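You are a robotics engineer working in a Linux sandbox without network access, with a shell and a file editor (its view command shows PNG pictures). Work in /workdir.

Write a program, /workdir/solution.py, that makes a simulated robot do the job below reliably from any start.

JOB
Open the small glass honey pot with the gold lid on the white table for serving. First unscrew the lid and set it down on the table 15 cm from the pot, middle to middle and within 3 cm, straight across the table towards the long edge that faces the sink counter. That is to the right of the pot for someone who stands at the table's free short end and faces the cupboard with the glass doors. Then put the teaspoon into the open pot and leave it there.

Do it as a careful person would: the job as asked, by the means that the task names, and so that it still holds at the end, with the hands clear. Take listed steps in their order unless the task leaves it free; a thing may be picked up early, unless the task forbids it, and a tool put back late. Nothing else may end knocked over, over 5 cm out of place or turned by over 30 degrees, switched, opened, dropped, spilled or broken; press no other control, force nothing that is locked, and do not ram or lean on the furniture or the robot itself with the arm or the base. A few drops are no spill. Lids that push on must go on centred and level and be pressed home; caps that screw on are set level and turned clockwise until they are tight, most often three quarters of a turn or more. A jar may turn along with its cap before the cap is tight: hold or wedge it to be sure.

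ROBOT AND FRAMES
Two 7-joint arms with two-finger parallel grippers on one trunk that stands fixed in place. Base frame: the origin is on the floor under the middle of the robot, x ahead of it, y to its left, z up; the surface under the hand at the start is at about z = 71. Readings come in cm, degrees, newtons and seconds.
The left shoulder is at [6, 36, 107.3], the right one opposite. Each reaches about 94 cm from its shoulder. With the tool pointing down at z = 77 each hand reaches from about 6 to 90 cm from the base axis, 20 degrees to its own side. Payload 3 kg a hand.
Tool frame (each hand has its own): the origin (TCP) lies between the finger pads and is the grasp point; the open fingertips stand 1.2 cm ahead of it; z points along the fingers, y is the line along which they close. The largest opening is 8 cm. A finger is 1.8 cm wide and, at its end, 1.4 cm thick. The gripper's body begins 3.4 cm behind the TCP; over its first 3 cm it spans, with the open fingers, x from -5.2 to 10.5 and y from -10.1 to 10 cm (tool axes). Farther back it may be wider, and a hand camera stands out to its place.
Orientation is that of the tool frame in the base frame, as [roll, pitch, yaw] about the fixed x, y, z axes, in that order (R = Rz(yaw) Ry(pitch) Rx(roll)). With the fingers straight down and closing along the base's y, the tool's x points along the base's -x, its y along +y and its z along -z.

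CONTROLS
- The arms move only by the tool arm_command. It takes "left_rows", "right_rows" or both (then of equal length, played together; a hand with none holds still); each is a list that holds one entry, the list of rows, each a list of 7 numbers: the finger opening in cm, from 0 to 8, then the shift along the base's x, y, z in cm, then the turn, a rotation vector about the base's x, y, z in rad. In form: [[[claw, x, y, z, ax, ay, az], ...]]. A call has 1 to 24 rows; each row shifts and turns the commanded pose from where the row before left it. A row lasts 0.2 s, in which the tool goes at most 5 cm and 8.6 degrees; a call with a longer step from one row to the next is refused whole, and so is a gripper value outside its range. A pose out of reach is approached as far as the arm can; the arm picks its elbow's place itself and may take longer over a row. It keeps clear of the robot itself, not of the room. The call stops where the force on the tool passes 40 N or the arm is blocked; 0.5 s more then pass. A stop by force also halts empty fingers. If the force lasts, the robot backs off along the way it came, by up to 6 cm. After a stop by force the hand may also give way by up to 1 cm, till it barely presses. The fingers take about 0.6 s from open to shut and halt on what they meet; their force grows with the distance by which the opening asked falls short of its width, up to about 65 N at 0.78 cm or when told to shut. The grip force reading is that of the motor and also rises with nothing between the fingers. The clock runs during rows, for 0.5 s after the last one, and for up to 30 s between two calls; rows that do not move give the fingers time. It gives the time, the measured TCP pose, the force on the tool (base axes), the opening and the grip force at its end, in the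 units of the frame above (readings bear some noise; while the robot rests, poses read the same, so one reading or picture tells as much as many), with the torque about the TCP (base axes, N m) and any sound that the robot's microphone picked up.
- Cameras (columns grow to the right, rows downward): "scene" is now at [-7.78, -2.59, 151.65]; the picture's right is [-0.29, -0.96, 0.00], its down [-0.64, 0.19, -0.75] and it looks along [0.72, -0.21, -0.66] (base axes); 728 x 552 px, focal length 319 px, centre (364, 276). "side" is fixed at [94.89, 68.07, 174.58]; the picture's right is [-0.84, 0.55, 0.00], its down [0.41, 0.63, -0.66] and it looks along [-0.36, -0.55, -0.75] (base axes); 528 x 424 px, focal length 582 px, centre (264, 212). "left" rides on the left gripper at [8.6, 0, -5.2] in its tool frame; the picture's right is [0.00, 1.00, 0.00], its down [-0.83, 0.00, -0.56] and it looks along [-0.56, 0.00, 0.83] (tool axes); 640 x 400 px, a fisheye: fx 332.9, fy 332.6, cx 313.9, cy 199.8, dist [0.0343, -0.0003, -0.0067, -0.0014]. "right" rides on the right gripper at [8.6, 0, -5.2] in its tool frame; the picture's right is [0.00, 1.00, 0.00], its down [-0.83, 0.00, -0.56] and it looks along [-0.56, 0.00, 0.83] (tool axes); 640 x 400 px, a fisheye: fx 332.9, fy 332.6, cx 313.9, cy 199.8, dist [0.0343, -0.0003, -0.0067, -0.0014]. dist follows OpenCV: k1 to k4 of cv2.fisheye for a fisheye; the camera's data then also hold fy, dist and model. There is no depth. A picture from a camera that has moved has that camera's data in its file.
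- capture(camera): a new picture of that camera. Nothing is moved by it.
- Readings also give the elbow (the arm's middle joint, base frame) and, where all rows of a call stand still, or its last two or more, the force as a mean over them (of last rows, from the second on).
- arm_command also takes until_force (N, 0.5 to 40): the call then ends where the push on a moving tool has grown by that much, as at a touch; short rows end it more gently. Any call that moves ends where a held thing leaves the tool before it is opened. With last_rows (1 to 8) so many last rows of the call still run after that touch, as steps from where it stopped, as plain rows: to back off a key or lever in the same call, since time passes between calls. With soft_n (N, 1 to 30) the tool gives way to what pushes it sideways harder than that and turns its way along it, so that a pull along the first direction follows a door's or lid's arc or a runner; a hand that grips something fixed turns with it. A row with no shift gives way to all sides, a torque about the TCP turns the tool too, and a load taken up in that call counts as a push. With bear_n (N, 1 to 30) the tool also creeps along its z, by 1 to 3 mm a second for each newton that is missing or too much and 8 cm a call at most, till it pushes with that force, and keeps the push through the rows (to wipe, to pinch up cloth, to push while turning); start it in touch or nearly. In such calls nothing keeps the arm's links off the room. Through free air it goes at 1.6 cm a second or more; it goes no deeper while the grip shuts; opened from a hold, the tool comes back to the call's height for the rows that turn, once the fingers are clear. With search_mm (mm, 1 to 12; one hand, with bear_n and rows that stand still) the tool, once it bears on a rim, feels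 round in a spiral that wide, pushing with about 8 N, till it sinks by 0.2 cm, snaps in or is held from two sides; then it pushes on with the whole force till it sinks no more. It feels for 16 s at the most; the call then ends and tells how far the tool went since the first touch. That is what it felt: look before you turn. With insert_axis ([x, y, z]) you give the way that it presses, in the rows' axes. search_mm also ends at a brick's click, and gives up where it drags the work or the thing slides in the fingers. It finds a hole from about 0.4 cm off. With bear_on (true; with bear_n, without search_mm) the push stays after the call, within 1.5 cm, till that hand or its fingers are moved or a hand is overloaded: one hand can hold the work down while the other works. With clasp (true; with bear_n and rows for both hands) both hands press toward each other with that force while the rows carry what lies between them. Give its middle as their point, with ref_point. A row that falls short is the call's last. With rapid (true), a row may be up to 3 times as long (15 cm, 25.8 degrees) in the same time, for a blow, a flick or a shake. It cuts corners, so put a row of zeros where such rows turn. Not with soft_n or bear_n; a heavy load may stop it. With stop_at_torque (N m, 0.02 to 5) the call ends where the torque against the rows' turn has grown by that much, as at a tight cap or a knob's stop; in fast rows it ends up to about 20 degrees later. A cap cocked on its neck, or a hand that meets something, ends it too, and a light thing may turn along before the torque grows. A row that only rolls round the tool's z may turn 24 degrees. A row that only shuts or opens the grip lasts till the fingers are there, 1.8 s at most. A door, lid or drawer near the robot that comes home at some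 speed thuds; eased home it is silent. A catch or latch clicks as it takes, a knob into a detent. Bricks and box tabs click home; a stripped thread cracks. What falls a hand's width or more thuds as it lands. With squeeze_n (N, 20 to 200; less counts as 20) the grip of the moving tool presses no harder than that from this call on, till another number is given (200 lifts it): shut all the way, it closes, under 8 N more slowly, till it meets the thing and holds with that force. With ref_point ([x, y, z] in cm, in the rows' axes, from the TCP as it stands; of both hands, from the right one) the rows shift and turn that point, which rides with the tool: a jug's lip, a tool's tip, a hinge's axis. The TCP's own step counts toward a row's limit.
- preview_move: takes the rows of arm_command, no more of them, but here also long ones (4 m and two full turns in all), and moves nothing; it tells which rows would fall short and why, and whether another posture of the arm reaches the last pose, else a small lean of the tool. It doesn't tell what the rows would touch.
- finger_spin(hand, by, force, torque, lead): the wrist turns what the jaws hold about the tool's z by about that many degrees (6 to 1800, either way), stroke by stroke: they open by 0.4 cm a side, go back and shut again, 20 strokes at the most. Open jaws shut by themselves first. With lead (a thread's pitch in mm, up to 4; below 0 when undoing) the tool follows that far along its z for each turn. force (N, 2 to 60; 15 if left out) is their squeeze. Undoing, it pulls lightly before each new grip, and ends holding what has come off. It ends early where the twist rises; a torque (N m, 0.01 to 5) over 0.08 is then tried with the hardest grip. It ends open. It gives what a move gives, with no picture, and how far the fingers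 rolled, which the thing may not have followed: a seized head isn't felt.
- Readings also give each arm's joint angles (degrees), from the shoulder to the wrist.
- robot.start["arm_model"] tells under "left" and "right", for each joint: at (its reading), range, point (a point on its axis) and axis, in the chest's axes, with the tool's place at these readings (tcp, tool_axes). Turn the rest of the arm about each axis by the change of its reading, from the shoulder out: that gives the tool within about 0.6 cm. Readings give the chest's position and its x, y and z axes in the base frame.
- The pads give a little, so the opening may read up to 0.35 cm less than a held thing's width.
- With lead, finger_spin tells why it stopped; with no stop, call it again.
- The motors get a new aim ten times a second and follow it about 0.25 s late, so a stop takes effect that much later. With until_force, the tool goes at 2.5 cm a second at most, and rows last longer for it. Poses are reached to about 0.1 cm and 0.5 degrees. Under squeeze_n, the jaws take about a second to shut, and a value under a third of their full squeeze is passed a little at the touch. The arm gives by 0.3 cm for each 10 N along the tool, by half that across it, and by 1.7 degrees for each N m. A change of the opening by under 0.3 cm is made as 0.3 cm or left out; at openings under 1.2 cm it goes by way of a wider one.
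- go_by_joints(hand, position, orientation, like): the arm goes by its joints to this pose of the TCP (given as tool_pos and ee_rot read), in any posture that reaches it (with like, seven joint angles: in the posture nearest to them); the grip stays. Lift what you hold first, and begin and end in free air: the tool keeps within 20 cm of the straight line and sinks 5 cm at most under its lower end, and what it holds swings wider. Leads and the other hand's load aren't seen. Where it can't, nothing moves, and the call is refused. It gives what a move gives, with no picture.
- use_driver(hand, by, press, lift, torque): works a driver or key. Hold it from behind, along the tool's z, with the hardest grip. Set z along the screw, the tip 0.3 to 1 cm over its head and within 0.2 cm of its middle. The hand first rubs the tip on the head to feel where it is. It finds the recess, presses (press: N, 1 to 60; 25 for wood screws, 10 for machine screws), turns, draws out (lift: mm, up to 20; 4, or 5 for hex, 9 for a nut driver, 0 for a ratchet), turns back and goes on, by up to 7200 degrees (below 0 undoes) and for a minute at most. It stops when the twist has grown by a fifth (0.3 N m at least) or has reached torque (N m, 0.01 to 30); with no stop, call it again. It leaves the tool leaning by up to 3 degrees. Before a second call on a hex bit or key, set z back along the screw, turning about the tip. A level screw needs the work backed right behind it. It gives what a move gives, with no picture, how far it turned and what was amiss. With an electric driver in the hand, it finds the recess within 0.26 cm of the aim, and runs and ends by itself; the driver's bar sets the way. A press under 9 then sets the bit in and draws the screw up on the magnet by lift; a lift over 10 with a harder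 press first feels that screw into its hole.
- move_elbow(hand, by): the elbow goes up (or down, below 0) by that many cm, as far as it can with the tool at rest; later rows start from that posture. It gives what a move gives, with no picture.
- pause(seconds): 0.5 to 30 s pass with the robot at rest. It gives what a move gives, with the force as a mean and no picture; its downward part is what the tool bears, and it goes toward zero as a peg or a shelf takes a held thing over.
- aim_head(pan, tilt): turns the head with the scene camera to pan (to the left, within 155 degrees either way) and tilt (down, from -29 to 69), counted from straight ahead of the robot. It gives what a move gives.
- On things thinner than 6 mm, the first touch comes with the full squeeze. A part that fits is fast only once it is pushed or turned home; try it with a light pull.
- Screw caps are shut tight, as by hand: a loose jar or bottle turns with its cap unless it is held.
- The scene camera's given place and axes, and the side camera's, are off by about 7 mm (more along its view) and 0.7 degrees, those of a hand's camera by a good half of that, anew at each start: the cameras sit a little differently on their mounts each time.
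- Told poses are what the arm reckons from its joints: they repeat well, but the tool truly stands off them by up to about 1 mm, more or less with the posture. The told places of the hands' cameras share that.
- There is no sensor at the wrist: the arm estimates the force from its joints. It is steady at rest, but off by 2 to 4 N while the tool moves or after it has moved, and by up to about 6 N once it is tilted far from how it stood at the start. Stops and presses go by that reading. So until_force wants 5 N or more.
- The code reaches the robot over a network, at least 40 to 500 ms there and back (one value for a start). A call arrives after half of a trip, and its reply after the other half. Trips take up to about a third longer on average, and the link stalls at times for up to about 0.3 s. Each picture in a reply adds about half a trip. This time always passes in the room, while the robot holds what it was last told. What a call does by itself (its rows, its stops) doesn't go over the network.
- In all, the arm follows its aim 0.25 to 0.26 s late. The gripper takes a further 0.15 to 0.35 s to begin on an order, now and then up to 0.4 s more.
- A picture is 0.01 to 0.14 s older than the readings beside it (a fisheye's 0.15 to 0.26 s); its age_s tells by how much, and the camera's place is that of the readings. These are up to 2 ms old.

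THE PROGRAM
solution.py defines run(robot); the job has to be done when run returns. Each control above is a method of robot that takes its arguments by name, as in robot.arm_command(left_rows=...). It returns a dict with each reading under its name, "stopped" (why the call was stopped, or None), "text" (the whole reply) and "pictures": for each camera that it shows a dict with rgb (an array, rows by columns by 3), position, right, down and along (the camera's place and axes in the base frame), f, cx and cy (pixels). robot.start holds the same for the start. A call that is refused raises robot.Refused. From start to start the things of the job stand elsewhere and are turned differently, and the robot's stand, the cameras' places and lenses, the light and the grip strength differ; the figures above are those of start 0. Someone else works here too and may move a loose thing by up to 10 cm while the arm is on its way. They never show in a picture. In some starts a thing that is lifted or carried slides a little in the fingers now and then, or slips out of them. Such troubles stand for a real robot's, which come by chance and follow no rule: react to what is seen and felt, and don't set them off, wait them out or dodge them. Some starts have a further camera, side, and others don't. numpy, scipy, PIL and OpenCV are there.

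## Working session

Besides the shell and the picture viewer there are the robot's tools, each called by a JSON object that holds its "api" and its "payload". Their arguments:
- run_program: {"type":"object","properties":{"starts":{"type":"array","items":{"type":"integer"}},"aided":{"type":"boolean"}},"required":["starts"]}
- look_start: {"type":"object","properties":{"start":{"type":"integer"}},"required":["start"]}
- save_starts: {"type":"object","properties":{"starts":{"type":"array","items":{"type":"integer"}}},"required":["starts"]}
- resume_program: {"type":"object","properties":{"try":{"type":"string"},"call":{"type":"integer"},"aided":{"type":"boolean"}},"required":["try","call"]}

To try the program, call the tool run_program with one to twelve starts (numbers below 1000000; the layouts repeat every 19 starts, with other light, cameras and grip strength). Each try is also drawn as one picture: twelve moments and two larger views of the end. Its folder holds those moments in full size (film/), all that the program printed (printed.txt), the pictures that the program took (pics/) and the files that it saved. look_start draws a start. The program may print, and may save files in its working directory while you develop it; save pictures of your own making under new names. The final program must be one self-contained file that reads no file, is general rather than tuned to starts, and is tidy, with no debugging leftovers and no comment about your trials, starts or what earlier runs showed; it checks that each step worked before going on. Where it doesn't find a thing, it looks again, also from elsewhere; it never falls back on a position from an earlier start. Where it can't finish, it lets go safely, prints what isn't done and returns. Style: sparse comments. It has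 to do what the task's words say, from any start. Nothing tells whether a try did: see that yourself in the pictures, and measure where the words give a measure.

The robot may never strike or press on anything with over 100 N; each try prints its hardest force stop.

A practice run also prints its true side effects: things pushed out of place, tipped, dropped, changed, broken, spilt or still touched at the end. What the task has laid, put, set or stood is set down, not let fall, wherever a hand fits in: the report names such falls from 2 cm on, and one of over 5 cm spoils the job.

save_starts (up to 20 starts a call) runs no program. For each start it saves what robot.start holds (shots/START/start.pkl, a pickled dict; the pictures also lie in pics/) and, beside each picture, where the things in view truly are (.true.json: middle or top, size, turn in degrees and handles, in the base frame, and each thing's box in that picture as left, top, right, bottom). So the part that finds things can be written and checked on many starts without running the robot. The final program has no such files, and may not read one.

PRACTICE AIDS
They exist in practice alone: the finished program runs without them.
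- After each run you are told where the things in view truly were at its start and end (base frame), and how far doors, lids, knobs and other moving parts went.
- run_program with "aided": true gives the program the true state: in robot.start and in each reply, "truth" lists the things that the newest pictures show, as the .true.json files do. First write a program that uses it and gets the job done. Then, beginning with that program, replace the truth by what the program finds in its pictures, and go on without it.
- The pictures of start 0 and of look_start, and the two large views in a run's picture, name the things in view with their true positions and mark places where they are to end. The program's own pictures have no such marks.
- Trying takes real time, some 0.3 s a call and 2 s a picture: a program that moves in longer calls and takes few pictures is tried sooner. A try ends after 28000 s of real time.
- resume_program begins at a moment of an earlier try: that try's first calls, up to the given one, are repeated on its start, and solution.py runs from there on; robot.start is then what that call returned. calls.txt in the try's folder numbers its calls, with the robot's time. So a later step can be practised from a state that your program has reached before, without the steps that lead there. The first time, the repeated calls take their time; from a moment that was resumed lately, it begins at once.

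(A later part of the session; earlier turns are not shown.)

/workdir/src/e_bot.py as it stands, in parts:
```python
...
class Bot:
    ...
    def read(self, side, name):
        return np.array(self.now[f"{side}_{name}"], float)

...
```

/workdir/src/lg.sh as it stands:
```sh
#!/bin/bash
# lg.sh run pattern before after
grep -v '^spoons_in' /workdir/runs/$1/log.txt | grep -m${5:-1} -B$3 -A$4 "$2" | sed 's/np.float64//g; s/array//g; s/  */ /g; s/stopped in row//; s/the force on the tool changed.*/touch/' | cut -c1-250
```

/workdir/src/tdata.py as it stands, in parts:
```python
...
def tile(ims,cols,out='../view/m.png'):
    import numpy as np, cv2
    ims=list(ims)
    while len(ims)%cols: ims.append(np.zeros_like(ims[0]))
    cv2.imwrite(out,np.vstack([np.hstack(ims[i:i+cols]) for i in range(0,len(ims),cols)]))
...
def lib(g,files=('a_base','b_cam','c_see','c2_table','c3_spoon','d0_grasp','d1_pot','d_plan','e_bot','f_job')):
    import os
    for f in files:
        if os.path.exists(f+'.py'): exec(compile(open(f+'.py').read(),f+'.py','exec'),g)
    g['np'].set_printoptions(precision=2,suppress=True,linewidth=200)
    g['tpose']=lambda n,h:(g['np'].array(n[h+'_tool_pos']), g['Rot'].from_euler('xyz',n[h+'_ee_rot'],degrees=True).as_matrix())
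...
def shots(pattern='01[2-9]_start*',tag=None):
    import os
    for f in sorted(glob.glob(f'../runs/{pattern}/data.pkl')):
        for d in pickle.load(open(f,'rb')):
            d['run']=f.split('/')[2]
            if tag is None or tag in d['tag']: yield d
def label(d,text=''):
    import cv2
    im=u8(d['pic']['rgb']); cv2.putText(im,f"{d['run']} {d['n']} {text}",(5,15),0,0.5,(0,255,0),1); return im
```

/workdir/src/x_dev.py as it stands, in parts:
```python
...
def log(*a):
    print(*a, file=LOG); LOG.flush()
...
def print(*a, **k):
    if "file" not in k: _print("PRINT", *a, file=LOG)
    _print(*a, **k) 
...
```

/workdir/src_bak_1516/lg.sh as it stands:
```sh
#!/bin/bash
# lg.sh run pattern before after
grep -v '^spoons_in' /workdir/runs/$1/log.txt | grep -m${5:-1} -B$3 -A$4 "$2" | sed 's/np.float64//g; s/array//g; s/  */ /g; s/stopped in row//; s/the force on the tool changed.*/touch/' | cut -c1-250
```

```bash
cd /workdir/src; ./lg.sh 014_start12 "not in the jaws" 16 1 3; echo; grep -h "STOP.*40\|STOP.*passed" ../runs/014_start1[23]/log.txt | cut -c1-260
```

```text
shifting (1.3s) -> [8.2, 8.4, 8.5]
 117 204s arm_c left n2 [85.72 19.05 92.65 0.1 15.5 ] w 8.01 F [ 0.2 -0.7 0.1] q [ 14. 51. -2. 67. -3. 47. -165.]
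 118 206s arm_c left n6 [ 72.28 15.99 101.05 -0.03 15.5 ] w 8.01 F [ 0.5 1.1 -0.3] q [ 20. 21. -3. 103. -5. 41. -159.]
 119 208s go_by left n [ 72.12 16.46 100.99 -27.8 20. ] w 8.01 F [-0.1 -0.3 -2.7] q [ -19. 24. 38. 108. -18. 34. -181.]
 120 208s previ left n7 [
begin (0.0s) -> left cost 8.2 36 [[87.5, 20.0, 81.4, -28.0, 20.0], [87.5, 20.0, 72.4, -28.0, 20.0], [87.5, 20.0, 74.6, -28.0, 20.0], [84.7, 14.5, 74.6, -22.4, 20.0], [81.9, 9.0, 74.6, 0.0, 20.0], [81.9, 9.0, 72.4, 0.0, 20.0]]
 121 210s arm_c left n1 [ 72.14 16.49 100.98 -28.2 19.9 ] w 3.85 F [ 0.1 -0.5 -3.2] q [ -20. 24. 38. 108. -18. 34. -182.]
 122 212s arm_c left n9 [ 87.53 20.03 81.52 -27.9 20. ] w 3.85 F [0.2 0.1 0. ] q [ -6. 68. 27. 61. -27. 38. -188.]
 123 212s captu left
spoon_near (0.1s) -> ((([ 87.91, 18.76, -57. ]), (0.7046295779484956)), ([ 87.7, 18.8, 71.7, -58. , 0. ]))
 124 214s arm_c left n3 [ 87.52 19.82 75.48 -26.8 20. ] w 3.85 F [ 0.1 0.2 -0.5] q [ -4. 76. 25. 55. -27. 35. -188.]
 125 214s captu left
spoon_near (0.1s) -> ((([ 87.91, 18.76, -57. ]), (0.6135827439999562)), ([ 87.7, 18.8, 71.7, -58. , 0. ]))
 126 215s arm_c left n1 [ 87.42 19.8 73.59 -27.3 20. ] w 3.85 F [-0.2 1.7 0.4] q [ -3. 78. 25. 52. -27. 35. -189.]
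 127 218s arm_c left n15 [ 87.45 19.8 72.46 -26.8 20. ] w 3.85 F [-1.1 0.6 0.5] q [ -3. 80. 25. 50. -27. 35. -189.] STOP  14 (left hand): touch
 128 220s arm_c left n1 [ 87.46 19.8 72.46 -26.8 20. ] w 0.18 F [-1.1 0.5 0.4] q [ -3. 80. 25. 50. -27. 35. -189.]
PRINT Looking again: the teaspoon is not in the jaws
 129 221s arm_c left n1 [ 87.46 19.8 72.46 -26.8 20. ] w 2.0 F [-1.2 0.5 0.2] q [ -3. 80. 25. 50. -27. 35. -189.]
--
shifting (1.5s) -> [8.2, 8.2, 8.4]
 144 249s arm_c left n2 [ 86.23 19.66 92.74 329.75 15.3 ] w 7.98 F [ 0.2 -2.7 -1.9] q [ -6. 56. 28. 63. -22. 51. -191.]
 145 251s arm_c left n6 [ 72.21 16.48 100.9 329.85 15.6 ] w 7.98 F [-0.6 -0.7 -1. ] q [ -17. 25. 37. 104. -16. 41. -185.]
 146 252s go_by left n [ 72.19 16.66 100.96 334.93 20.1 ] w 7.98 F [ 1.5 0.3 -1.6] q [ -18. 24. 37. 108. -19. 34. -178.]
 147 252s previ left n8 [
begin (0.0s) -> left cost 8.2 48 [[88.0, 20.3, 81.4, -25.0, 20.0], [88.0, 20.3, 72.4, -25.0, 20.0], [88.0, 20.3, 74.6, -25.0, 20.0], [82.0, 8.4, 74.6, -14.0, 20.0], [76.1, -3.5, 74.6, 30.0, 20.0], [76.1, -3.5, 72.4, 30.0, 20.0]]
 148 254s arm_c left n1 [ 72.15 16.58 100.98 -25.07 20. ] w 3.82 F [ 1.3 0.6 -1.2] q [ -18. 24. 37. 108. -19. 34. -178.]
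 149 256s arm_c left n9 [ 87.94 20.32 81.48 -25.07 20. ] w 3.82 F [ 0.5 -1.3 -0.6] q [ -6. 68. 26. 59. -27. 38. -185.]
 150 256s captu left
spoon_near (0.1s) -> ((([ 88.48, 19.32, -55. ]), (0.659222235646792)), ([ 88.2, 19.2, 71.7, -55. , 0. ]))
 151 258s arm_c left n3 [ 88.02 20.35 75.45 -25.07 20.1 ] w 3.82 F [ 0.9 1.1 -2.3] q [ -4. 77. 25. 52. -27. 36. -186.]
 152 258s captu left
spoon_near (0.1s) -> ((([ 88.38, 19.22, -55. ]), (0.6556973756364687)), ([ 88.2, 19.2, 71.7, -55. , 0. ]))
 153 259s arm_c left n1 [ 88.04 20.28 73.81 -24.57 20.1 ] w 3.82 F [ 0.4 1.5 -1. ] q [ -3. 80. 25. 49. -27. 36. -187.]
 154 263s arm_c left n17 [ 87.88 20.32 72.45 -25.27 19.8 ] w 3.82 F [ 1.7 -1. -0.1] q [ -2. 82. 25. 47. -27. 36. -188.] STOP  15 (left hand): touch
 155 264s arm_c left n1 [ 87.89 20.32 72.45 -25.27 19.8 ] w 0.18 F [ 1.7 -1.1 -0.2] q [ -2. 82. 25. 47. -27. 36. -188.]
PRINT Looking again: the teaspoon is not in the jaws
 156 265s arm_c left n1 [ 87.85 20.23 72.42 -25.27 19.8 ] w 2.0 F [ 0.6 -1.1 -0.1] q [ -2. 82. 25. 47. -27. 36. -188.]
--
shifting (1.5s) -> [8.6, 8.7, 8.7]
 171 290s arm_c left n2 [ 77.74 19.25 96.47 180. -10.6 ] w 8.01 F [ 1.4 1.2 -2.4] q [14. 34. -0. 89. -3. 47. 16.]
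 172 292s arm_c left n3 [ 71.89 17.78 100.96 180. -10.8 ] w 8.01 F [ 1. 1.4 -1.8] q [ 16. 22. 0. 102. -4. 47. 19.]
 173 297s go_by left n [ 72.14 16.4 101.02 333.97 20.2 ] w 8.01 F [-1.6 0.2 -4.1] q [ -18. 24. 37. 108. -18. 34. -178.]
 174 297s previ left n9 [
begin (0.0s) -> left cost 8.7 432 [[88.3, 20.1, 81.4, -26.0, 20.0], [88.3, 20.1, 72.4, -26.0, 20.0], [88.3, 20.1, 74.6, -26.0, 20.0], [82.1, 5.5, 74.6, -20.8, 20.0], [75.9, -9.0, 74.6, 0.0, 20.0], [75.9, -9.0, 72.4, 0.0, 20.0]]
 175 299s arm_c left n1 [ 72.14 16.4 101.02 -25.93 20.2 ] w 3.9 F [-1.7 0.1 -4. ] q [ -18. 24. 37. 108. -18. 34. -178.]
 176 301s arm_c left n9 [ 88.34 20.09 81.39 -26.17 19.7 ] w 3.9 F [-1. -1.4 -0.3] q [ -5. 70. 27. 56. -26. 40. -187.]
 177 301s captu left
spoon_near (0.1s) -> ((([ 89.06, 19.54, -57. ]), (0.6221762712162777)), ([ 88.8, 19.3, 71.7, -55. , 18. ]))
 178 302s arm_c left n2 [ 88.69 20.64 75.42 -26.9 20.1 ] w 3.9 F [-0.1 -1.6 -0.3] q [ -3. 79. 26. 47. -26. 39. -191.]
 179 302s captu left
spoon_near (0.1s) -> ((([ 88.96, 19.54, -54. ]), (0.5782406540153234)), ([ 88.8, 19.3, 71.7, -55. , 18. ]))
 180 304s arm_c left n1 [ 88.48 20.54 73.78 -24.17 20.1 ] w 3.9 F [ 0. -0.7 -0.6] q [ -2. 81. 25. 46. -26. 37. -187.]
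 181 308s arm_c left n17 [ 88.47 20.47 72.45 -24.2 20.1 ] w 3.9 F [ 0.3 -0.9 0.3] q [ -1. 84. 25. 43. -26. 38. -188.] STOP  15 (left hand): touch
 182 309s arm_c left n1 [ 88.49 20.49 72.48 -23.7 20.2 ] w 0.18 F [ 0.1 -1.3 0.3] q [ -1. 84. 24. 43. -26. 38. -187.]
PRINT Looking again: the teaspoon is not in the jaws
 183 310s arm_c left n1 [ 88.49 20.48 72.45 -23.63 19.7 ] w 2.0 F [-0.5 -1. -0.2] q [ -1. 84. 25. 42. -26. 39. -188.]

    210 355s arm_c left n1 [ 88.96  20.81  72.47 -20.9   20.1 ] w 2.0 F [ 0.3 -1.4 -1.3] q [   0.   86.   23.   39.  -26.   39. -185.] STOP stopped in row 1 (left hand): the force on the tool passed its limit at 40 N (the readings are from after the 
    175 289s arm_c left n1 [ 84.4   17.46  72.55 105.03 -19.6 ] w 1.95 F [-1.7 -0.4  0.7] q [  7.  77.   7.  48.  15.  48. -76.] STOP stopped in row 1 (left hand): the force on the tool passed its limit at 40 N (the readings are from after the 
```

```bash
cd /workdir/src; ./lg.sh 014_start14 "not in the jaws" 13 0 2; echo ------; ./lg.sh 014_start13 "not in the jaws" 13 0 2; grep -h "^pull" ../runs/014_*/log.txt | awk '{print $2}' | sort -n | tr '\n' ' '
```

```text
 94 203s go_by left n [ 73.95 2.36 101.03 288.95 47.9 ] w 8.02 F [ 0.8 0.4 -0.8] q [26. 30. -5. 94. 66. 40. 84.]
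 95 203s previ left n7 [ 
begin (0.0s) -> left cost 5.6 198 [[82.3, 2.6, 81.5, 289.0, 48.0], [82.3, 2.6, 72.5, 289.0, 48.0], [82.3, 2.6, 74.7, 289.0, 48.0], [79.7, 12.3, 74.7, 285.2, 48.0], [77.0, 22.1, 74.7, 270.0, 48.0], [77.0, 22.1, 72.5, 270.0, 48.0]]
 96 205s arm_c left n1 [ 73.95 2.35 101.03 288.95 47.9 ] w 3.15 F [ 0.9 0.4 -1.1] q [26. 30. -5. 94. 66. 40. 84.]
 97 208s arm_c left n8 [ 82.37 2.6 81.59 289.15 48.1 ] w 3.15 F [-0.3 0.7 -0.6] q [20. 64. -1. 63. 68. 40. 79.]
 98 208s captu left
spoon_near (0.1s) -> ((([ 82.78, 1.55, 125. ]), (0.7538818054433184)), ([ 82.7, 1.6, 71.7, 125. , 0. ]))
 99 210s arm_c left n3 [ 82.24 2.42 75.45 289.95 48.2 ] w 3.15 F [-0.2 0.1 -0.7] q [20. 73. 0. 57. 69. 37. 76.]
 100 210s captu left
spoon_near (0.1s) -> ((([ 82.88, 1.45, 125. ]), (0.579514232700312)), ([ 82.7, 1.6, 71.7, 125. , 0. ]))
 101 212s arm_c left n1 [ 82.29 2.4 73.67 290. 47.9 ] w 3.15 F [ 0.2 0.1 -0.3] q [20. 76. 0. 53. 69. 37. 78.]
 102 215s arm_c left n15 [ 82.33 2.42 72.53 289.97 48.1 ] w 3.15 F [ 1.2 0.9 -0.7] q [20. 78. 1. 51. 69. 37. 77.] STOP  14 (left hand): touch
 103 217s arm_c left n1 [ 82.36 2.41 72.71 289.92 47.9 ] w 0.19 F [ 1.3 -0.1 3.6] q [20. 78. 0. 51. 68. 37. 77.]
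PRINT Looking again: the teaspoon is not in the jaws
--
 122 260s go_by left n [ 73.96 2.06 101.03 -77.1 47.8 ] w 8.02 F [-0.8 0.6 -0.5] q [27. 32. -8. 91. 65. 47. 81.]
 123 260s previ left n8 [
begin (0.0s) -> left cost 5.6 222 [[81.7, 2.3, 81.5, 283.0, 48.0], [81.7, 2.3, 72.5, 283.0, 48.0], [81.7, 2.3, 74.7, 283.0, 48.0], [76.6, 9.1, 74.7, 274.4, 48.0], [71.5, 15.9, 74.7, 240.0, 48.0], [71.5, 15.9, 72.5, 240.0, 48.0]]
 124 262s arm_c left n1 [ 73.96 2.06 101.02 282.8 47.8 ] w 3.19 F [-0.8 0.6 -0.6] q [27. 32. -8. 91. 65. 47. 81.]
 125 264s arm_c left n8 [ 81.65 2.19 81.5 283.05 48.2 ] w 3.19 F [ 0.7 -0.6 -1. ] q [21. 65. -3. 62. 68. 45. 76.]
 126 264s captu left
spoon_near (0.1s) -> ((([ 82.09, 1.16, 119. ]), (0.7673458863295128)), ([ 82. , 1.2, 71.7, 120. , 18. ]))
 127 267s arm_c left n3 [ 81.64 2.17 75.45 284. 48. ] w 3.19 F [-0.5 0. -1.2] q [20. 74. -2. 55. 68. 44. 75.]
 128 267s captu left
spoon_near (0.1s) -> ((([ 82.09, 1.26, 118. ]), (0.6579832095581707)), ([ 82. , 1.2, 71.7, 120. , 18. ]))
 129 269s arm_c left n1 [ 81.65 2.24 73.83 283.02 48.1 ] w 3.19 F [-0.1 -0.6 -1.4] q [20. 77. -2. 52. 68. 44. 74.]
 130 272s arm_c left n17 [ 81.69 2.2 72.54 282.98 48. ] w 3.19 F [-0.5 0.7 0.7] q [20. 79. -2. 48. 67. 45. 75.] STOP  13 (left hand): touch
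 131 274s arm_c left n1 [ 81.71 2.22 72.65 282.98 47.8 ] w 0.19 F [ 0.5 -0.3 2.1] q [20. 79. -2. 48. 67. 45. 76.]
PRINT Looking again: the teaspoon is not in the jaws
------
 137 230s go_by left n [ 71.88 17.67 101.02 -76.21 35. ] w 8.01 F [-1.6 -2.2 -0.6] q [ 17. 22. -8. 103. 48. 51. 84.]
 138 230s previ left n7 [
begin (0.0s) -> left cost 6.8 2526 [[84.8, 20.8, 81.5, -76.0, 35.0], [84.8, 20.8, 72.5, -76.0, 35.0], [84.8, 20.8, 74.7, -76.0, 35.0], [83.9, 21.6, 74.7, -78.8, 35.0], [83.0, 22.5, 74.7, -90.0, 35.0], [83.0, 22.5, 72.5, -90.0, 35.0]]
 139 232s arm_c left n1 [ 71.89 17.67 101.02 -76.16 35. ] w 3.85 F [-1.6 -2.2 -0.6] q [ 17. 22. -8. 103. 48. 51. 84.]
 140 234s arm_c left n8 [ 84.73 20.77 81.61 -76.04 35. ] w 3.85 F [-1.5 -2.5 -1.5] q [ 9. 63. -5. 62. 49. 53. 81.]
 141 234s captu left
spoon_near (0.1s) -> ((([ 84.13, 18.53, -105. ]), (0.6516765298485395)), ([ 84.1, 18.9, 71.7, -106. , 5. ]))
 142 235s arm_c left n3 [ 84.53 19.9 75.45 -74.94 34.9 ] w 3.85 F [-0.7 -2.4 -0.1] q [ 9. 70. -4. 58. 50. 49. 80.]
 143 235s captu left
spoon_near (0.1s) -> ((([ 84.13, 18.73, -106. ]), (0.6207658701092457)), ([ 84.1, 18.9, 71.7, -106. , 5. ]))
 144 237s arm_c left n1 [ 84.58 20.16 73.73 -75.92 35.3 ] w 3.85 F [-1.7 -2.2 -0.4] q [ 8. 73. -4. 54. 50. 50. 79.]
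 145 240s arm_c left n16 [ 84.59 20.21 72.59 -75.8 34.8 ] w 3.85 F [-1.9 -1. 0.9] q [ 8. 75. -4. 53. 50. 50. 79.] STOP  14 (left hand): touch
 146 241s arm_c left n1 [ 84.59 20.2 72.59 -75.8 34.8 ] w 0.18 F [-1.2 -0.7 0.2] q [ 8. 75. -4. 53. 50. 50. 80.]
PRINT Looking again: the teaspoon is not in the jaws
--
 165 276s go_by left n [ 72.49 14.91 101.06 105.1 -20.2 ] w 7.96 F [-2.5 -1.7 -1.4] q [ 6. 25. 9. 97. 18. 50. -71.]
 166 276s previ left n7 [
begin (0.0s) -> left cost 6.9 1086 [[84.3, 17.3, 81.4, 105.0, -20.0], [84.3, 17.3, 72.4, 105.0, -20.0], [84.3, 17.3, 74.6, 105.0, -20.0], [83.6, 18.6, 74.6, 102.0, -20.0], [83.0, 19.8, 74.6, 90.0, -20.0], [83.0, 19.8, 72.4, 90.0, -20.0]]
 167 278s arm_c left n1 [ 72.49 14.91 101.05 105.2 -20.2 ] w 3.9 F [-2.6 -1.7 -1.4] q [ 6. 25. 9. 97. 18. 50. -71.]
 168 280s arm_c left n8 [ 84.27 17.37 81.32 105. -19.7 ] w 3.9 F [-0.7 -1.2 -0.3] q [ 7. 64. 6. 59. 16. 50. -76.]
 169 280s captu left
spoon_near (0.1s) -> ((([ 84.39, 18.94, -105. ]), (0.6137249637490195)), ([ 84.4, 18.7, 71.7, -104. , 18. ]))
 170 282s arm_c left n2 [ 84.41 17.66 75.59 104.97 -20.2 ] w 3.9 F [-2. -1.2 1.4] q [ 6. 72. 7. 53. 16. 48. -77.]
 171 282s captu left
spoon_near (0.1s) -> ((([ 84.39, 18.64, -105. ]), (0.5448772415280753)), ([ 84.4, 18.7, 71.7, -104. , 18. ]))
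 172 283s arm_c left n1 [ 84.21 17.46 73.66 104.97 -20.1 ] w 3.9 F [-1.2 -1.4 -0.4] q [ 7. 74. 7. 52. 16. 48. -77.]
 173 286s arm_c left n16 [ 84.38 17.55 72.56 105.03 -19.7 ] w 3.9 F [-1.5 -1.9 -0.6] q [ 7. 77. 7. 48. 15. 48. -76.] STOP  15 (left hand): touch
 174 288s arm_c left n1 [ 84.39 17.44 72.72 105.03 -19.6 ] w 0.16 F [-0.4 -1.4 3.9] q [ 7. 77. 7. 48. 15. 48. -76.]
PRINT Looking again: the teaspoon is not in the jaws
-1.8 -1.0 -0.3 -0.3 0.7 1.2 2.2 2.9 3.4 3.9 4.5 13.1 14.2 14.2 15.4 15.4 15.5 15.5 15.8 15.8 15.8 15.9 16.0 16.0 16.1 16.3 16.4 16.4 16.5 16.6 16.6 16.8 16.8 17.0 17.1 17.4 17.9 18.0 18.4 18.5 18.6 18.9 19.4 20.1 20.3 20.4 20.7 20.8 21.1 21.1 21.6 21.8 22.5 23.0 23.7 
```

```bash
cd /workdir/src; cat > t15.py <<'EOF'
import re,glob,sys,numpy as np
for f in sorted(glob.glob(f'../runs/{sys.argv[1]}/log.txt')):
    L=open(f).read().split('\n'); sp=None
    for i,l in enumerate(L):
        if l.startswith('spoon_near'):
            t=re.findall(r'array\(\[([^\]]*)\]',l); sp=np.array([float(x) for x in t[-1].split(',')]) if len(t)>1 else None; si=i
        if sp is not None and 'STOP' in l and 'changed' in l and i-si<=3:
            j=i+1
            while 'changed' in L[j]: j+=1
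            m=re.search(r'\[([^\]]*)\] w ([\d.-]+)',L[j]); p=np.array(m.group(1).split(),float)
            a=np.radians(sp[3]); le=np.radians(p[4]); back=1.2*np.sin(le)-.9*np.cos(le)*np.sign(round(p[4]/10))
            xy=p[:2]+back*np.array([np.cos(np.radians(p[3])),np.sin(np.radians(p[3]))])
            u=(xy-sp[:2])@[np.cos(a),np.sin(a)]; v=(xy-sp[:2])@[-np.sin(a),np.cos(a)]
            print(f.split('/')[2],f'u {u:5.1f} v {v:5.2f} turn {(p[3]-sp[3]+90)%360-90:6.0f} lean {p[4]:4.0f} tilt {sp[4]:3.0f} z {sp[2]:.1f} -> w {m.group(2)}', L[j+1][:60] if 'PRINT' in L[j+1] else L[j+2][:90] if 'PRINT' in L[j+2] else '')
            sp=None
EOF
python t15.py '01[2-4]_start*'
```

```text
012_start0 u  -3.4 v -0.05 turn      1 lean   35 tilt   0 z 71.7 -> w 0.65 
013_start1 u   0.8 v -0.17 turn    -30 lean   35 tilt   0 z 71.7 -> w 0.42 
013_start1 u  -3.7 v -0.13 turn     -0 lean   35 tilt   0 z 71.7 -> w 0.65 
013_start2 u   0.7 v  0.04 turn    181 lean   48 tilt   0 z 71.7 -> w 0.46 
013_start2 u  -3.5 v  0.22 turn     -0 lean   35 tilt   0 z 71.7 -> w 0.65 PRINT Looking again: stopped in row 3 (right hand): the held thing left the tool; the comm
013_start2 u  -3.4 v  0.18 turn      1 lean   35 tilt   5 z 71.7 -> w 0.65 
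013_start3 u  -3.3 v  0.09 turn      1 lean   35 tilt  13 z 71.7 -> w 0.6 
013_start4 u  -3.5 v -0.04 turn      0 lean   35 tilt   0 z 71.7 -> w 0.64 
013_start5 u  -3.5 v  0.16 turn      1 lean   35 tilt   0 z 71.7 -> w 0.67 
013_start6 u  -3.6 v -0.21 turn     -0 lean   35 tilt   0 z 71.7 -> w 0.65 
013_start7 u  -3.7 v  0.14 turn     12 lean   34 tilt   0 z 71.7 -> w 0.58 
013_start8 u  -3.5 v -0.23 turn      1 lean   35 tilt   0 z 71.7 -> w 0.65 
013_start9 u  -3.5 v  0.08 turn     -0 lean   35 tilt   0 z 71.7 -> w 0.65 PRINT Looking again: stopped in row 3 (left hand): the held thing left the tool; the comma
013_start9 u  -3.5 v  0.18 turn      0 lean   35 tilt   5 z 71.7 -> w 0.65 
014_start10 u   0.8 v -0.02 turn    179 lean   48 tilt  18 z 71.7 -> w 0.44 
014_start10 u  -4.2 v  0.10 turn     -3 lean   35 tilt  18 z 71.7 -> w 0.61 
014_start11 u  -3.9 v -0.15 turn      1 lean   35 tilt   0 z 71.7 -> w 0.68 
014_start12 u  -1.3 v  0.10 turn     31 lean   20 tilt   0 z 71.7 -> w 0.18 PRINT Looking again: the teaspoon is not in the jaws
014_start12 u  -1.5 v  0.17 turn     30 lean   20 tilt   0 z 71.7 -> w 0.18 PRINT Looking again: the teaspoon is not in the jaws
014_start12 u  -1.5 v  0.21 turn     31 lean   20 tilt  18 z 71.7 -> w 0.18 PRINT Looking again: the teaspoon is not in the jaws
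014_start12 u  -1.6 v  0.41 turn     30 lean   20 tilt  18 z 71.7 -> w 0.18 PRINT Looking again: the teaspoon is not in the jaws
014_start12 u  -4.2 v  0.13 turn     17 lean   20 tilt  13 z 71.7 -> w 0.13 PRINT Looking again: the teaspoon is not in the jaws
014_start12 u  -4.0 v  0.10 turn     15 lean   20 tilt  13 z 71.7 -> w 0.13 PRINT Looking again: the teaspoon is not in the jaws
014_start12 u  -4.2 v  0.15 turn     31 lean   20 tilt  13 z 71.7 -> w 0.13 PRINT Looking again: the teaspoon is not in the jaws
014_start12 u  -4.1 v  0.00 turn     16 lean   20 tilt  13 z 71.7 -> w 0.13 PRINT Looking again: the teaspoon is not in the jaws
014_start12 u  -4.0 v  0.22 turn     14 lean   20 tilt  13 z 71.7 -> w 0.13 PRINT Looking again: the teaspoon is not in the jaws
014_start13 u  -1.4 v  0.09 turn     30 lean   35 tilt   5 z 71.7 -> w 0.18 PRINT Looking again: the teaspoon is not in the jaws
014_start13 u   0.8 v  0.08 turn    209 lean  -20 tilt  18 z 71.7 -> w 0.16 PRINT Looking again: the teaspoon is not in the jaws
014_start13 u  -4.0 v  0.08 turn      1 lean   35 tilt  13 z 71.7 -> w 0.6 
014_start14 u   0.6 v -0.11 turn    165 lean   48 tilt   0 z 71.7 -> w 0.19 PRINT Looking again: the teaspoon is not in the jaws
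014_start14 u   0.8 v -0.18 turn    163 lean   48 tilt  18 z 71.7 -> w 0.19 PRINT Looking again: the teaspoon is not in the jaws
014_start14 u   0.9 v -0.19 turn    162 lean   35 tilt  18 z 71.7 -> w 0.19 PRINT Looking again: the teaspoon is not in the jaws
014_start14 u   0.8 v -0.09 turn    164 lean   35 tilt  18 z 71.7 -> w 0.19 PRINT Looking again: the teaspoon is not in the jaws
014_start14 u   0.8 v -0.06 turn    163 lean   35 tilt  18 z 71.7 -> w 0.19 PRINT Looking again: the teaspoon is not in the jaws
014_start14 u   1.0 v -0.11 turn    162 lean   48 tilt  18 z 71.7 -> w 0.46 
014_start14 u  -4.0 v  0.10 turn      0 lean   35 tilt  13 z 71.7 -> w 0.61 
014_start15 u  -4.3 v -0.12 turn     -0 lean   35 tilt   0 z 71.7 -> w 0.7 
014_start16 u  -4.1 v  0.14 turn      0 lean   35 tilt   0 z 71.7 -> w 0.7 
014_start17 u   0.7 v -0.08 turn    181 lean   48 tilt   0 z 71.7 -> w 0.46 
014_start17 u  -3.8 v  0.10 turn      0 lean   35 tilt   0 z 71.7 -> w 0.68 
014_start18 u  -4.0 v -0.17 turn     -0 lean   35 tilt   0 z 71.7 -> w 0.68 
014_start2 u  -1.6 v  0.01 turn    180 lean   48 tilt   0 z 71.7 -> w 0.58 
014_start2 u  -3.9 v  0.14 turn      0 lean   35 tilt   5 z 71.7 -> w 0.68 
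014_start9 u  -4.1 v  0.10 turn      0 lean   35 tilt   0 z 71.7 -> w 0.68 
```

```bash
cd /workdir/src; cat > t16.py <<'EOF'
from tdata import *
import sys
lib(globals())
A=[d for d in shots(sys.argv[1],sys.argv[2])]
A=A[int(sys.argv[3]):int(sys.argv[4]):int(sys.argv[5]) if sys.argv[5:] else 1]
tile([label(d,str(d['truth']['teaspoon'])) for d in A],3 if len(A)>4 else 2)
EOF
python t16.py 014_start12 take_spoon 0 18 2
```

```text
(no output)
```

View /workdir/view/m.png

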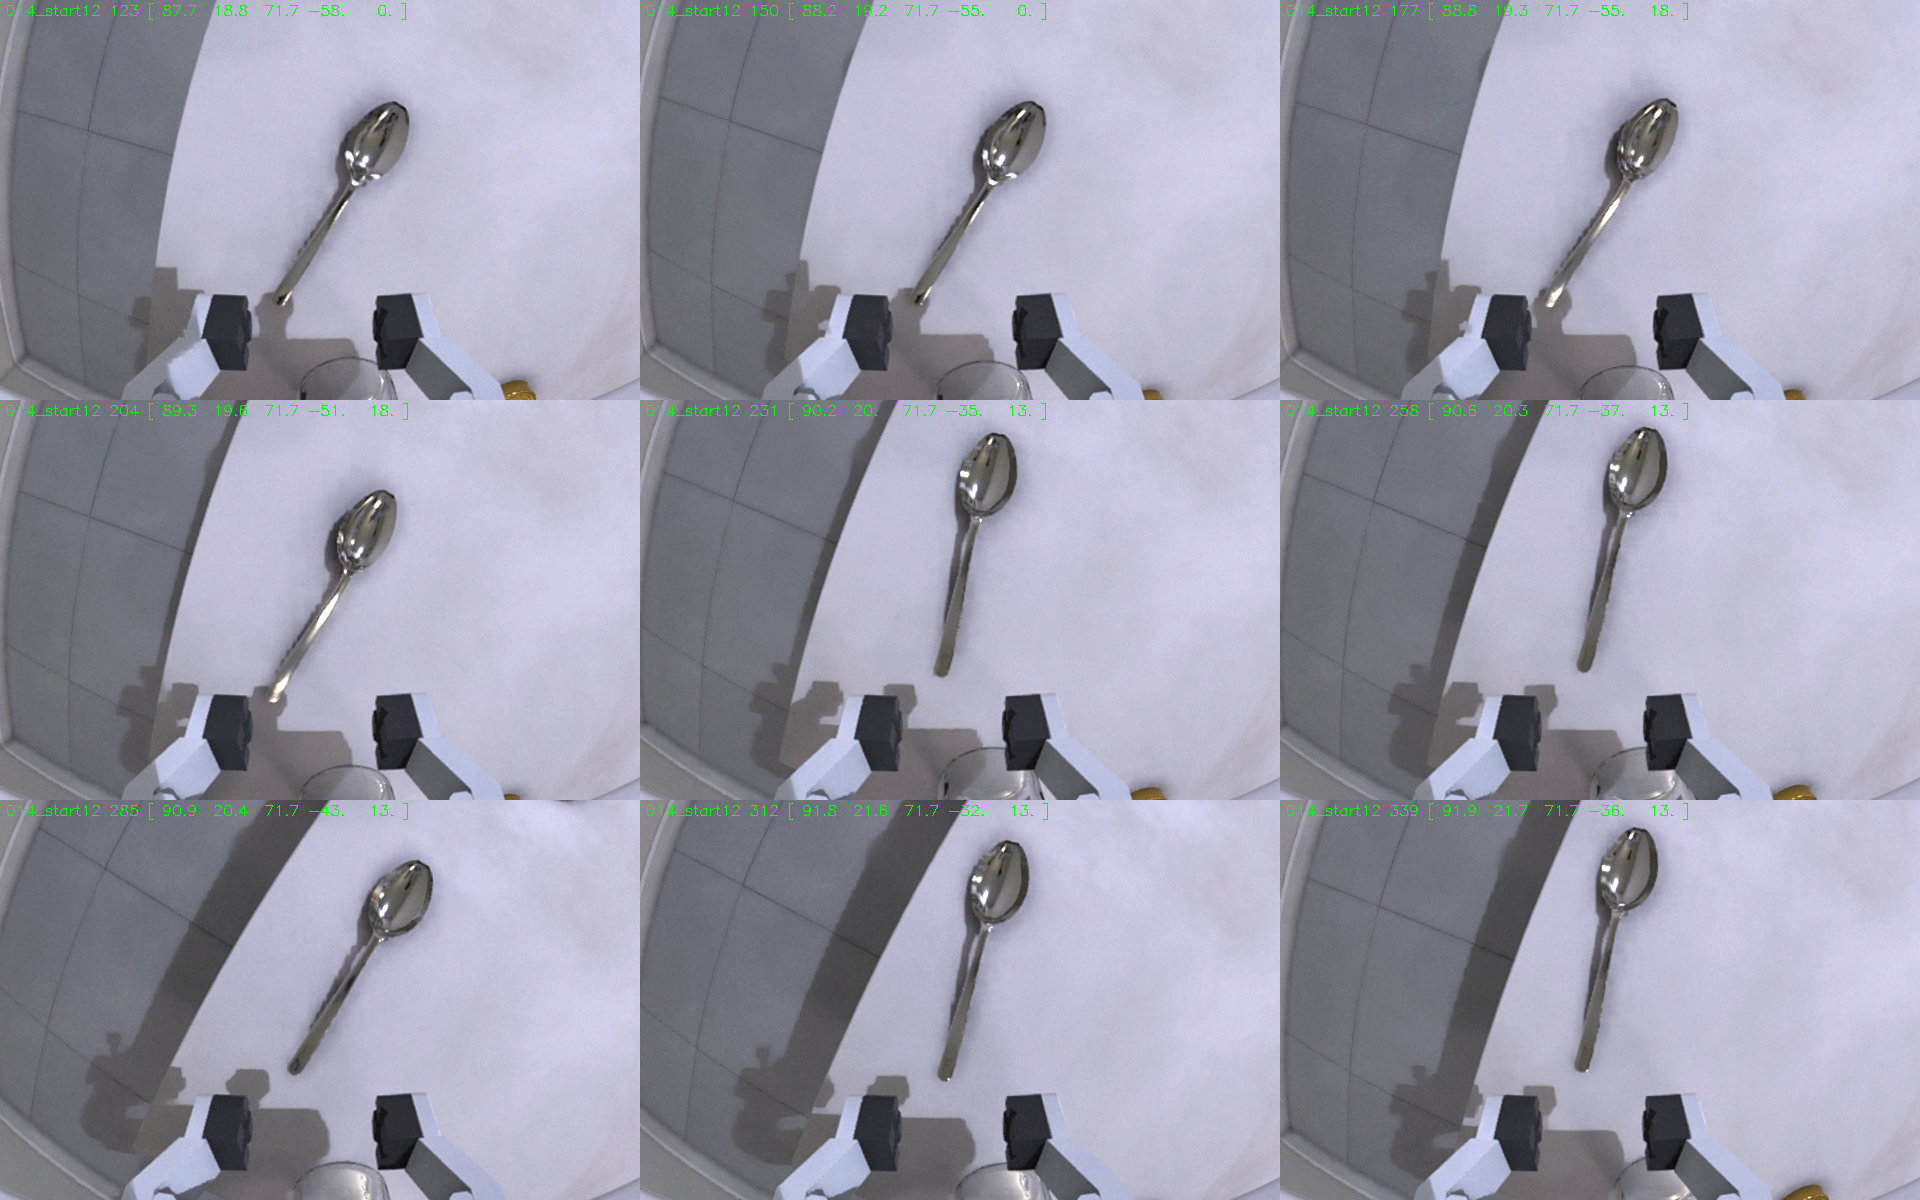

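```bash
cd /workdir/src; grep -h "left the tool" ../runs/01[3-4]_*/log.txt | grep STOP | cut -c1-130; grep -h -A3 "left the tool" ../runs/01[3-4]_*/log.txt | grep " w " | cut -c1-110 | head; for r in 10 12 13; do echo == $r; grep -B8 "not where it lay" ../runs/014_start$r/log.txt | grep "spoon_near\|captu\|PRINT\|begin" | sed 's/np.float64//g; s/array//g; s/  */ /g' | cut -c1-200; done
```

```text
    156 251s arm_c right n3 [ 69.57   0.05  76.42 -60.02  35.2 ] w 0.0 F [-1.4 -0.4 -0.4] q [ 42.  62.  -8.  70. -33.  58. -62.] S
    103 186s arm_c left n3 [ 79.46  13.03  76.51 -28.    35.  ] w 0.0 F [-1.4  0.6 -0.2] q [  -4.   62.   20.   86.  -53.    2. -1
    131 222s arm_c right n1 [ 70.39  -2.01  74.43 119.93  47.9 ] w 0.0 F [-1.1  0.   1.3] q [16. 70.  2. 60. 48. 71. 53.] STOP sto
    156 251s arm_c right n3 [ 69.57   0.05  76.42 -60.02  35.2 ] w 0.0 F [-1.4 -0.4 -0.4] q [ 42.  62.  -8.  7
    157 252s arm_c right n1 [ 69.59   0.06  76.45 -59.96  35.2 ] w 1.8 F [-1.5 -0.1 -0.1] q [ 42.  62.  -8.  7
    158 252s arm_c right n2 [ 69.58   0.02  78.4  -59.96  35.2 ] w 1.8 F [-2.1  0.  -1.9] q [ 42.  59.  -8.  7
    159 254s arm_c right n6 [ 69.51   0.05 101.01 -59.91  35.  ] w 1.8 F [-1.6  1.1 -0.9] q [ 43.  40.  -7.  7
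    103 186s arm_c left n3 [ 79.46  13.03  76.51 -28.    35.  ] w 0.0 F [-1.4  0.6 -0.2] q [  -4.   62.   20. 
    104 188s arm_c left n1 [ 79.47  13.06  76.5  -28.    35.  ] w 1.79 F [-1.3  0.6 -0.2] q [  -4.   62.   20.
    105 189s arm_c left n2 [ 79.45  13.04  78.54 -28.    35.  ] w 1.79 F [-1.6  0.3 -0.3] q [  -6.   60.   21.
    106 191s arm_c left n7 [ 73.02  12.08 100.96 -27.94  35.1 ] w 1.79 F [-1.3  1.8 -1.4] q [ -25.   30.   45.
    131 222s arm_c right n1 [ 70.39  -2.01  74.43 119.93  47.9 ] w 0.0 F [-1.1  0.   1.3] q [16. 70.  2. 60. 4
    132 223s arm_c right n1 [ 70.39  -2.    74.44 119.93  47.9 ] w 1.8 F [-1.2 -0.1  1.1] q [16. 70.  2. 60. 4
== 10
begin (0.0s) -> right cost 8.0 366 [[84.6, -5.6, 81.5, 367.0, 35.0], [84.6, -5.6, 72.5, 367.0, 35.0], [84.6, -5.6, 74.7, 367.0, 35.0], [76.7, -8.4, 74.7, 353.6, 35.0], [68.8, -11.1, 74.7, 300.0, 35.0]
 126 255s captu right
spoon_near (0.1s) -> ((([ 89.47, -6.37, 172. ]), (0.6198132143523226)), ([ 89.4, -6.3, 71.7, 172. , 0. ]))
 128 257s captu right
spoon_near (0.1s) -> ((([ 89.47, -5.27, 165. ]), (0.12347831272135117)), ([ 87. , -12.1, 71.7, -180. , 18. ]))
PRINT Looking again: the teaspoon is not where it lay
== 12
begin (0.0s) -> left cost 9.2 17 [[88.4, 25.3, 81.4, 151.0, -20.0], [88.4, 25.3, 72.4, 151.0, -20.0], [88.4, 25.3, 84.4, 151.0, -20.0], [83.5, 15.9, 84.4, 162.8, -20.0], [78.5, 6.4, 84.4, 210.0, -20.0
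 364 621s captu left
spoon_near (0.1s) -> ((([ 91.88, 21.96, -45. ]), (0.4498869834215123)), ([ 92.2, 21.8, 71.7, -44. , 13. ]))
PRINT Looking again: the teaspoon is not where it lay
begin (0.0s) -> left cost 8.3 336 [[72.7, 16.5, 81.4, -123.0, -20.0], [72.7, 16.5, 72.4, -123.0, -20.0], [72.7, 16.5, 74.6, -123.0, -20.0], [73.0, 11.7, 74.6, -122.4, -20.0], [73.3, 6.9, 74.6, -120.0,
 449 765s captu left
spoon_near (0.1s) -> ((([ 67.7 , 15.57, -161. ]), (0.15349197893832656)), ([ 92.2, 21.8, 71.7, -44. , 13. ]))
PRINT Looking again: the teaspoon is not where it lay
== 13
begin (0.0s) -> left cost 8.3 41 [[86.4, 27.5, 81.5, 57.0, 35.0], [86.4, 27.5, 72.5, 57.0, 35.0], [86.4, 27.5, 84.5, 57.0, 35.0], [70.1, 9.9, 84.5, 57.6, 35.0], [53.8, -7.7, 84.5, 60.0, 35.0], [53.8, 
 119 197s captu left
spoon_near (0.1s) -> ((([ 85.72, 26.36, -107. ]), (0.6846267055273616)), ([ 85.7, 26. , 71.7, -108. , 0. ]))
 121 199s captu left
spoon_near (0.1s) -> ((([ 85.82, 25.26, -114. ]), (0.19913832752672067)), ([ 84.1, 18.9, 71.7, -106. , 5. ]))
PRINT Looking again: the teaspoon is not where it lay
```

```bash
cd /workdir/src; cat > t17.py <<'EOF'
import re,glob,sys,numpy as np
np.set_printoptions(precision=2,suppress=True,linewidth=200)
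T={True:[],False:[]}; C={True:[],False:[]}
for f in sorted(glob.glob(f'../runs/{sys.argv[1]}/log.txt')):
    L=open(f).read().split('\n'); mode=None
    for i,l in enumerate(L):
        if 'captu' in l: mode='close'; n=l.split()[0]
        if l.startswith('spoons_in'): mode='find'
        if l.startswith('spoon_near'):
            t=re.findall(r'array\(\[([^\]]*)\]',l)
            if len(t)<2: continue
            s,tr=[np.array([float(x) for x in k.split(',')]) for k in t]; sc=float(re.search(r'float\d+\(([-\d.e]+)\)',l).group(1))
            ok=np.hypot(*(s[:2]-tr[:2]))<1.5 and abs((s[2]-tr[3]+180)%360-180)<12
            (T if mode=='find' else C)[bool(ok)].append((round(sc,2),f.split('/')[2],n,s.tolist(),tr.tolist()))
for name,D in (('find',T),('close',C)):
    print(name,'true',len(D[True]),[x[0] for x in sorted(D[True])][:20]); [print('  ',x) for x in sorted(D[True])[:4]]
    print(name,'false',len(D[False]),[x[0] for x in sorted(D[False])][-20:]); [print('  ',x) for x in sorted(D[False])[-8:]]
EOF
python t17.py '01[2-4]_start*'
```

```text
find true 108 [0.52, 0.54, 0.56, 0.57, 0.58, 0.58, 0.59, 0.6, 0.6, 0.6, 0.6, 0.61, 0.61, 0.61, 0.62, 0.62, 0.62, 0.63, 0.63, 0.63]
   (0.52, '014_start14', '264', [64.68, 9.5, 33.0], [64.8, 9.4, 71.7, 32.0, 13.0])
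   (0.54, '014_start12', '332', [91.39, 21.57, -37.0], [91.9, 21.7, 71.7, -36.0, 13.0])
   (0.56, '014_start11', '13', [82.56, 31.95, 72.0], [82.6, 31.0, 71.7, 70.0, 0.0])
   (0.57, '014_start12', '474', [91.91, 21.77, -43.0], [92.2, 21.8, 71.7, -44.0, 13.0])
find false 272 [0.4, 0.4, 0.4, 0.41, 0.41, 0.41, 0.41, 0.41, 0.41, 0.42, 0.42, 0.42, 0.42, 0.43, 0.43, 0.43, 0.44, 0.44, 0.49, 0.5]
   (0.42, '014_start18', '13', [69.77, -5.05, 143.0], [57.4, 12.7, 71.7, -12.0, 0.0])
   (0.43, '013_start2', '143', [87.72, -24.56, 130.0], [71.1, -3.0, 71.7, -60.0, 0.0])
   (0.43, '013_start7', '114', [91.94, 19.61, -56.0], [75.7, 9.6, 71.7, -128.0, 0.0])
   (0.43, '014_start2', '146', [71.58, -1.95, 95.0], [70.7, -2.5, 71.7, -60.0, 5.0])
   (0.44, '014_start2', '146', [71.58, -1.9, 95.0], [70.7, -2.5, 71.7, -60.0, 5.0])
   (0.44, '014_start2', '146', [71.6, -1.93, 95.0], [70.7, -2.5, 71.7, -60.0, 5.0])
   (0.49, '013_start1', '90', [58.64, 14.09, 10.0], [83.4, 13.3, 71.7, 81.0, 0.0])
   (0.5, '014_start12', '441', [68.8, 14.27, -153.0], [92.2, 21.8, 71.7, -44.0, 13.0])
close true 92 [0.45, 0.54, 0.57, 0.58, 0.58, 0.58, 0.58, 0.58, 0.58, 0.59, 0.59, 0.6, 0.6, 0.6, 0.61, 0.61, 0.61, 0.61, 0.61, 0.61]
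   (0.45, '014_start12', '364', [91.88, 21.96, -45.0], [92.2, 21.8, 71.7, -44.0, 13.0])
   (0.54, '014_start13', '171', [84.39, 18.64, -105.0], [84.4, 18.7, 71.7, -104.0, 18.0])
   (0.57, '014_start2', '121', [81.72, -3.5, -127.0], [82.0, -3.7, 71.7, -124.0, 0.0])
   (0.58, '013_start1', '97', [83.29, 13.77, 81.0], [83.4, 13.3, 71.7, 81.0, 0.0])
close false 4 [0.12, 0.15, 0.2, 0.25]
   (0.12, '014_start10', '128', [89.47, -5.27, 165.0], [87.0, -12.1, 71.7, -180.0, 18.0])
   (0.15, '014_start12', '449', [67.7, 15.57, -161.0], [92.2, 21.8, 71.7, -44.0, 13.0])
   (0.2, '014_start13', '121', [85.82, 25.26, -114.0], [84.1, 18.9, 71.7, -106.0, 5.0])
   (0.25, '013_start3', '122', [91.92, 27.81, -43.0], [82.7, 28.7, 71.7, -41.0, 13.0])
```

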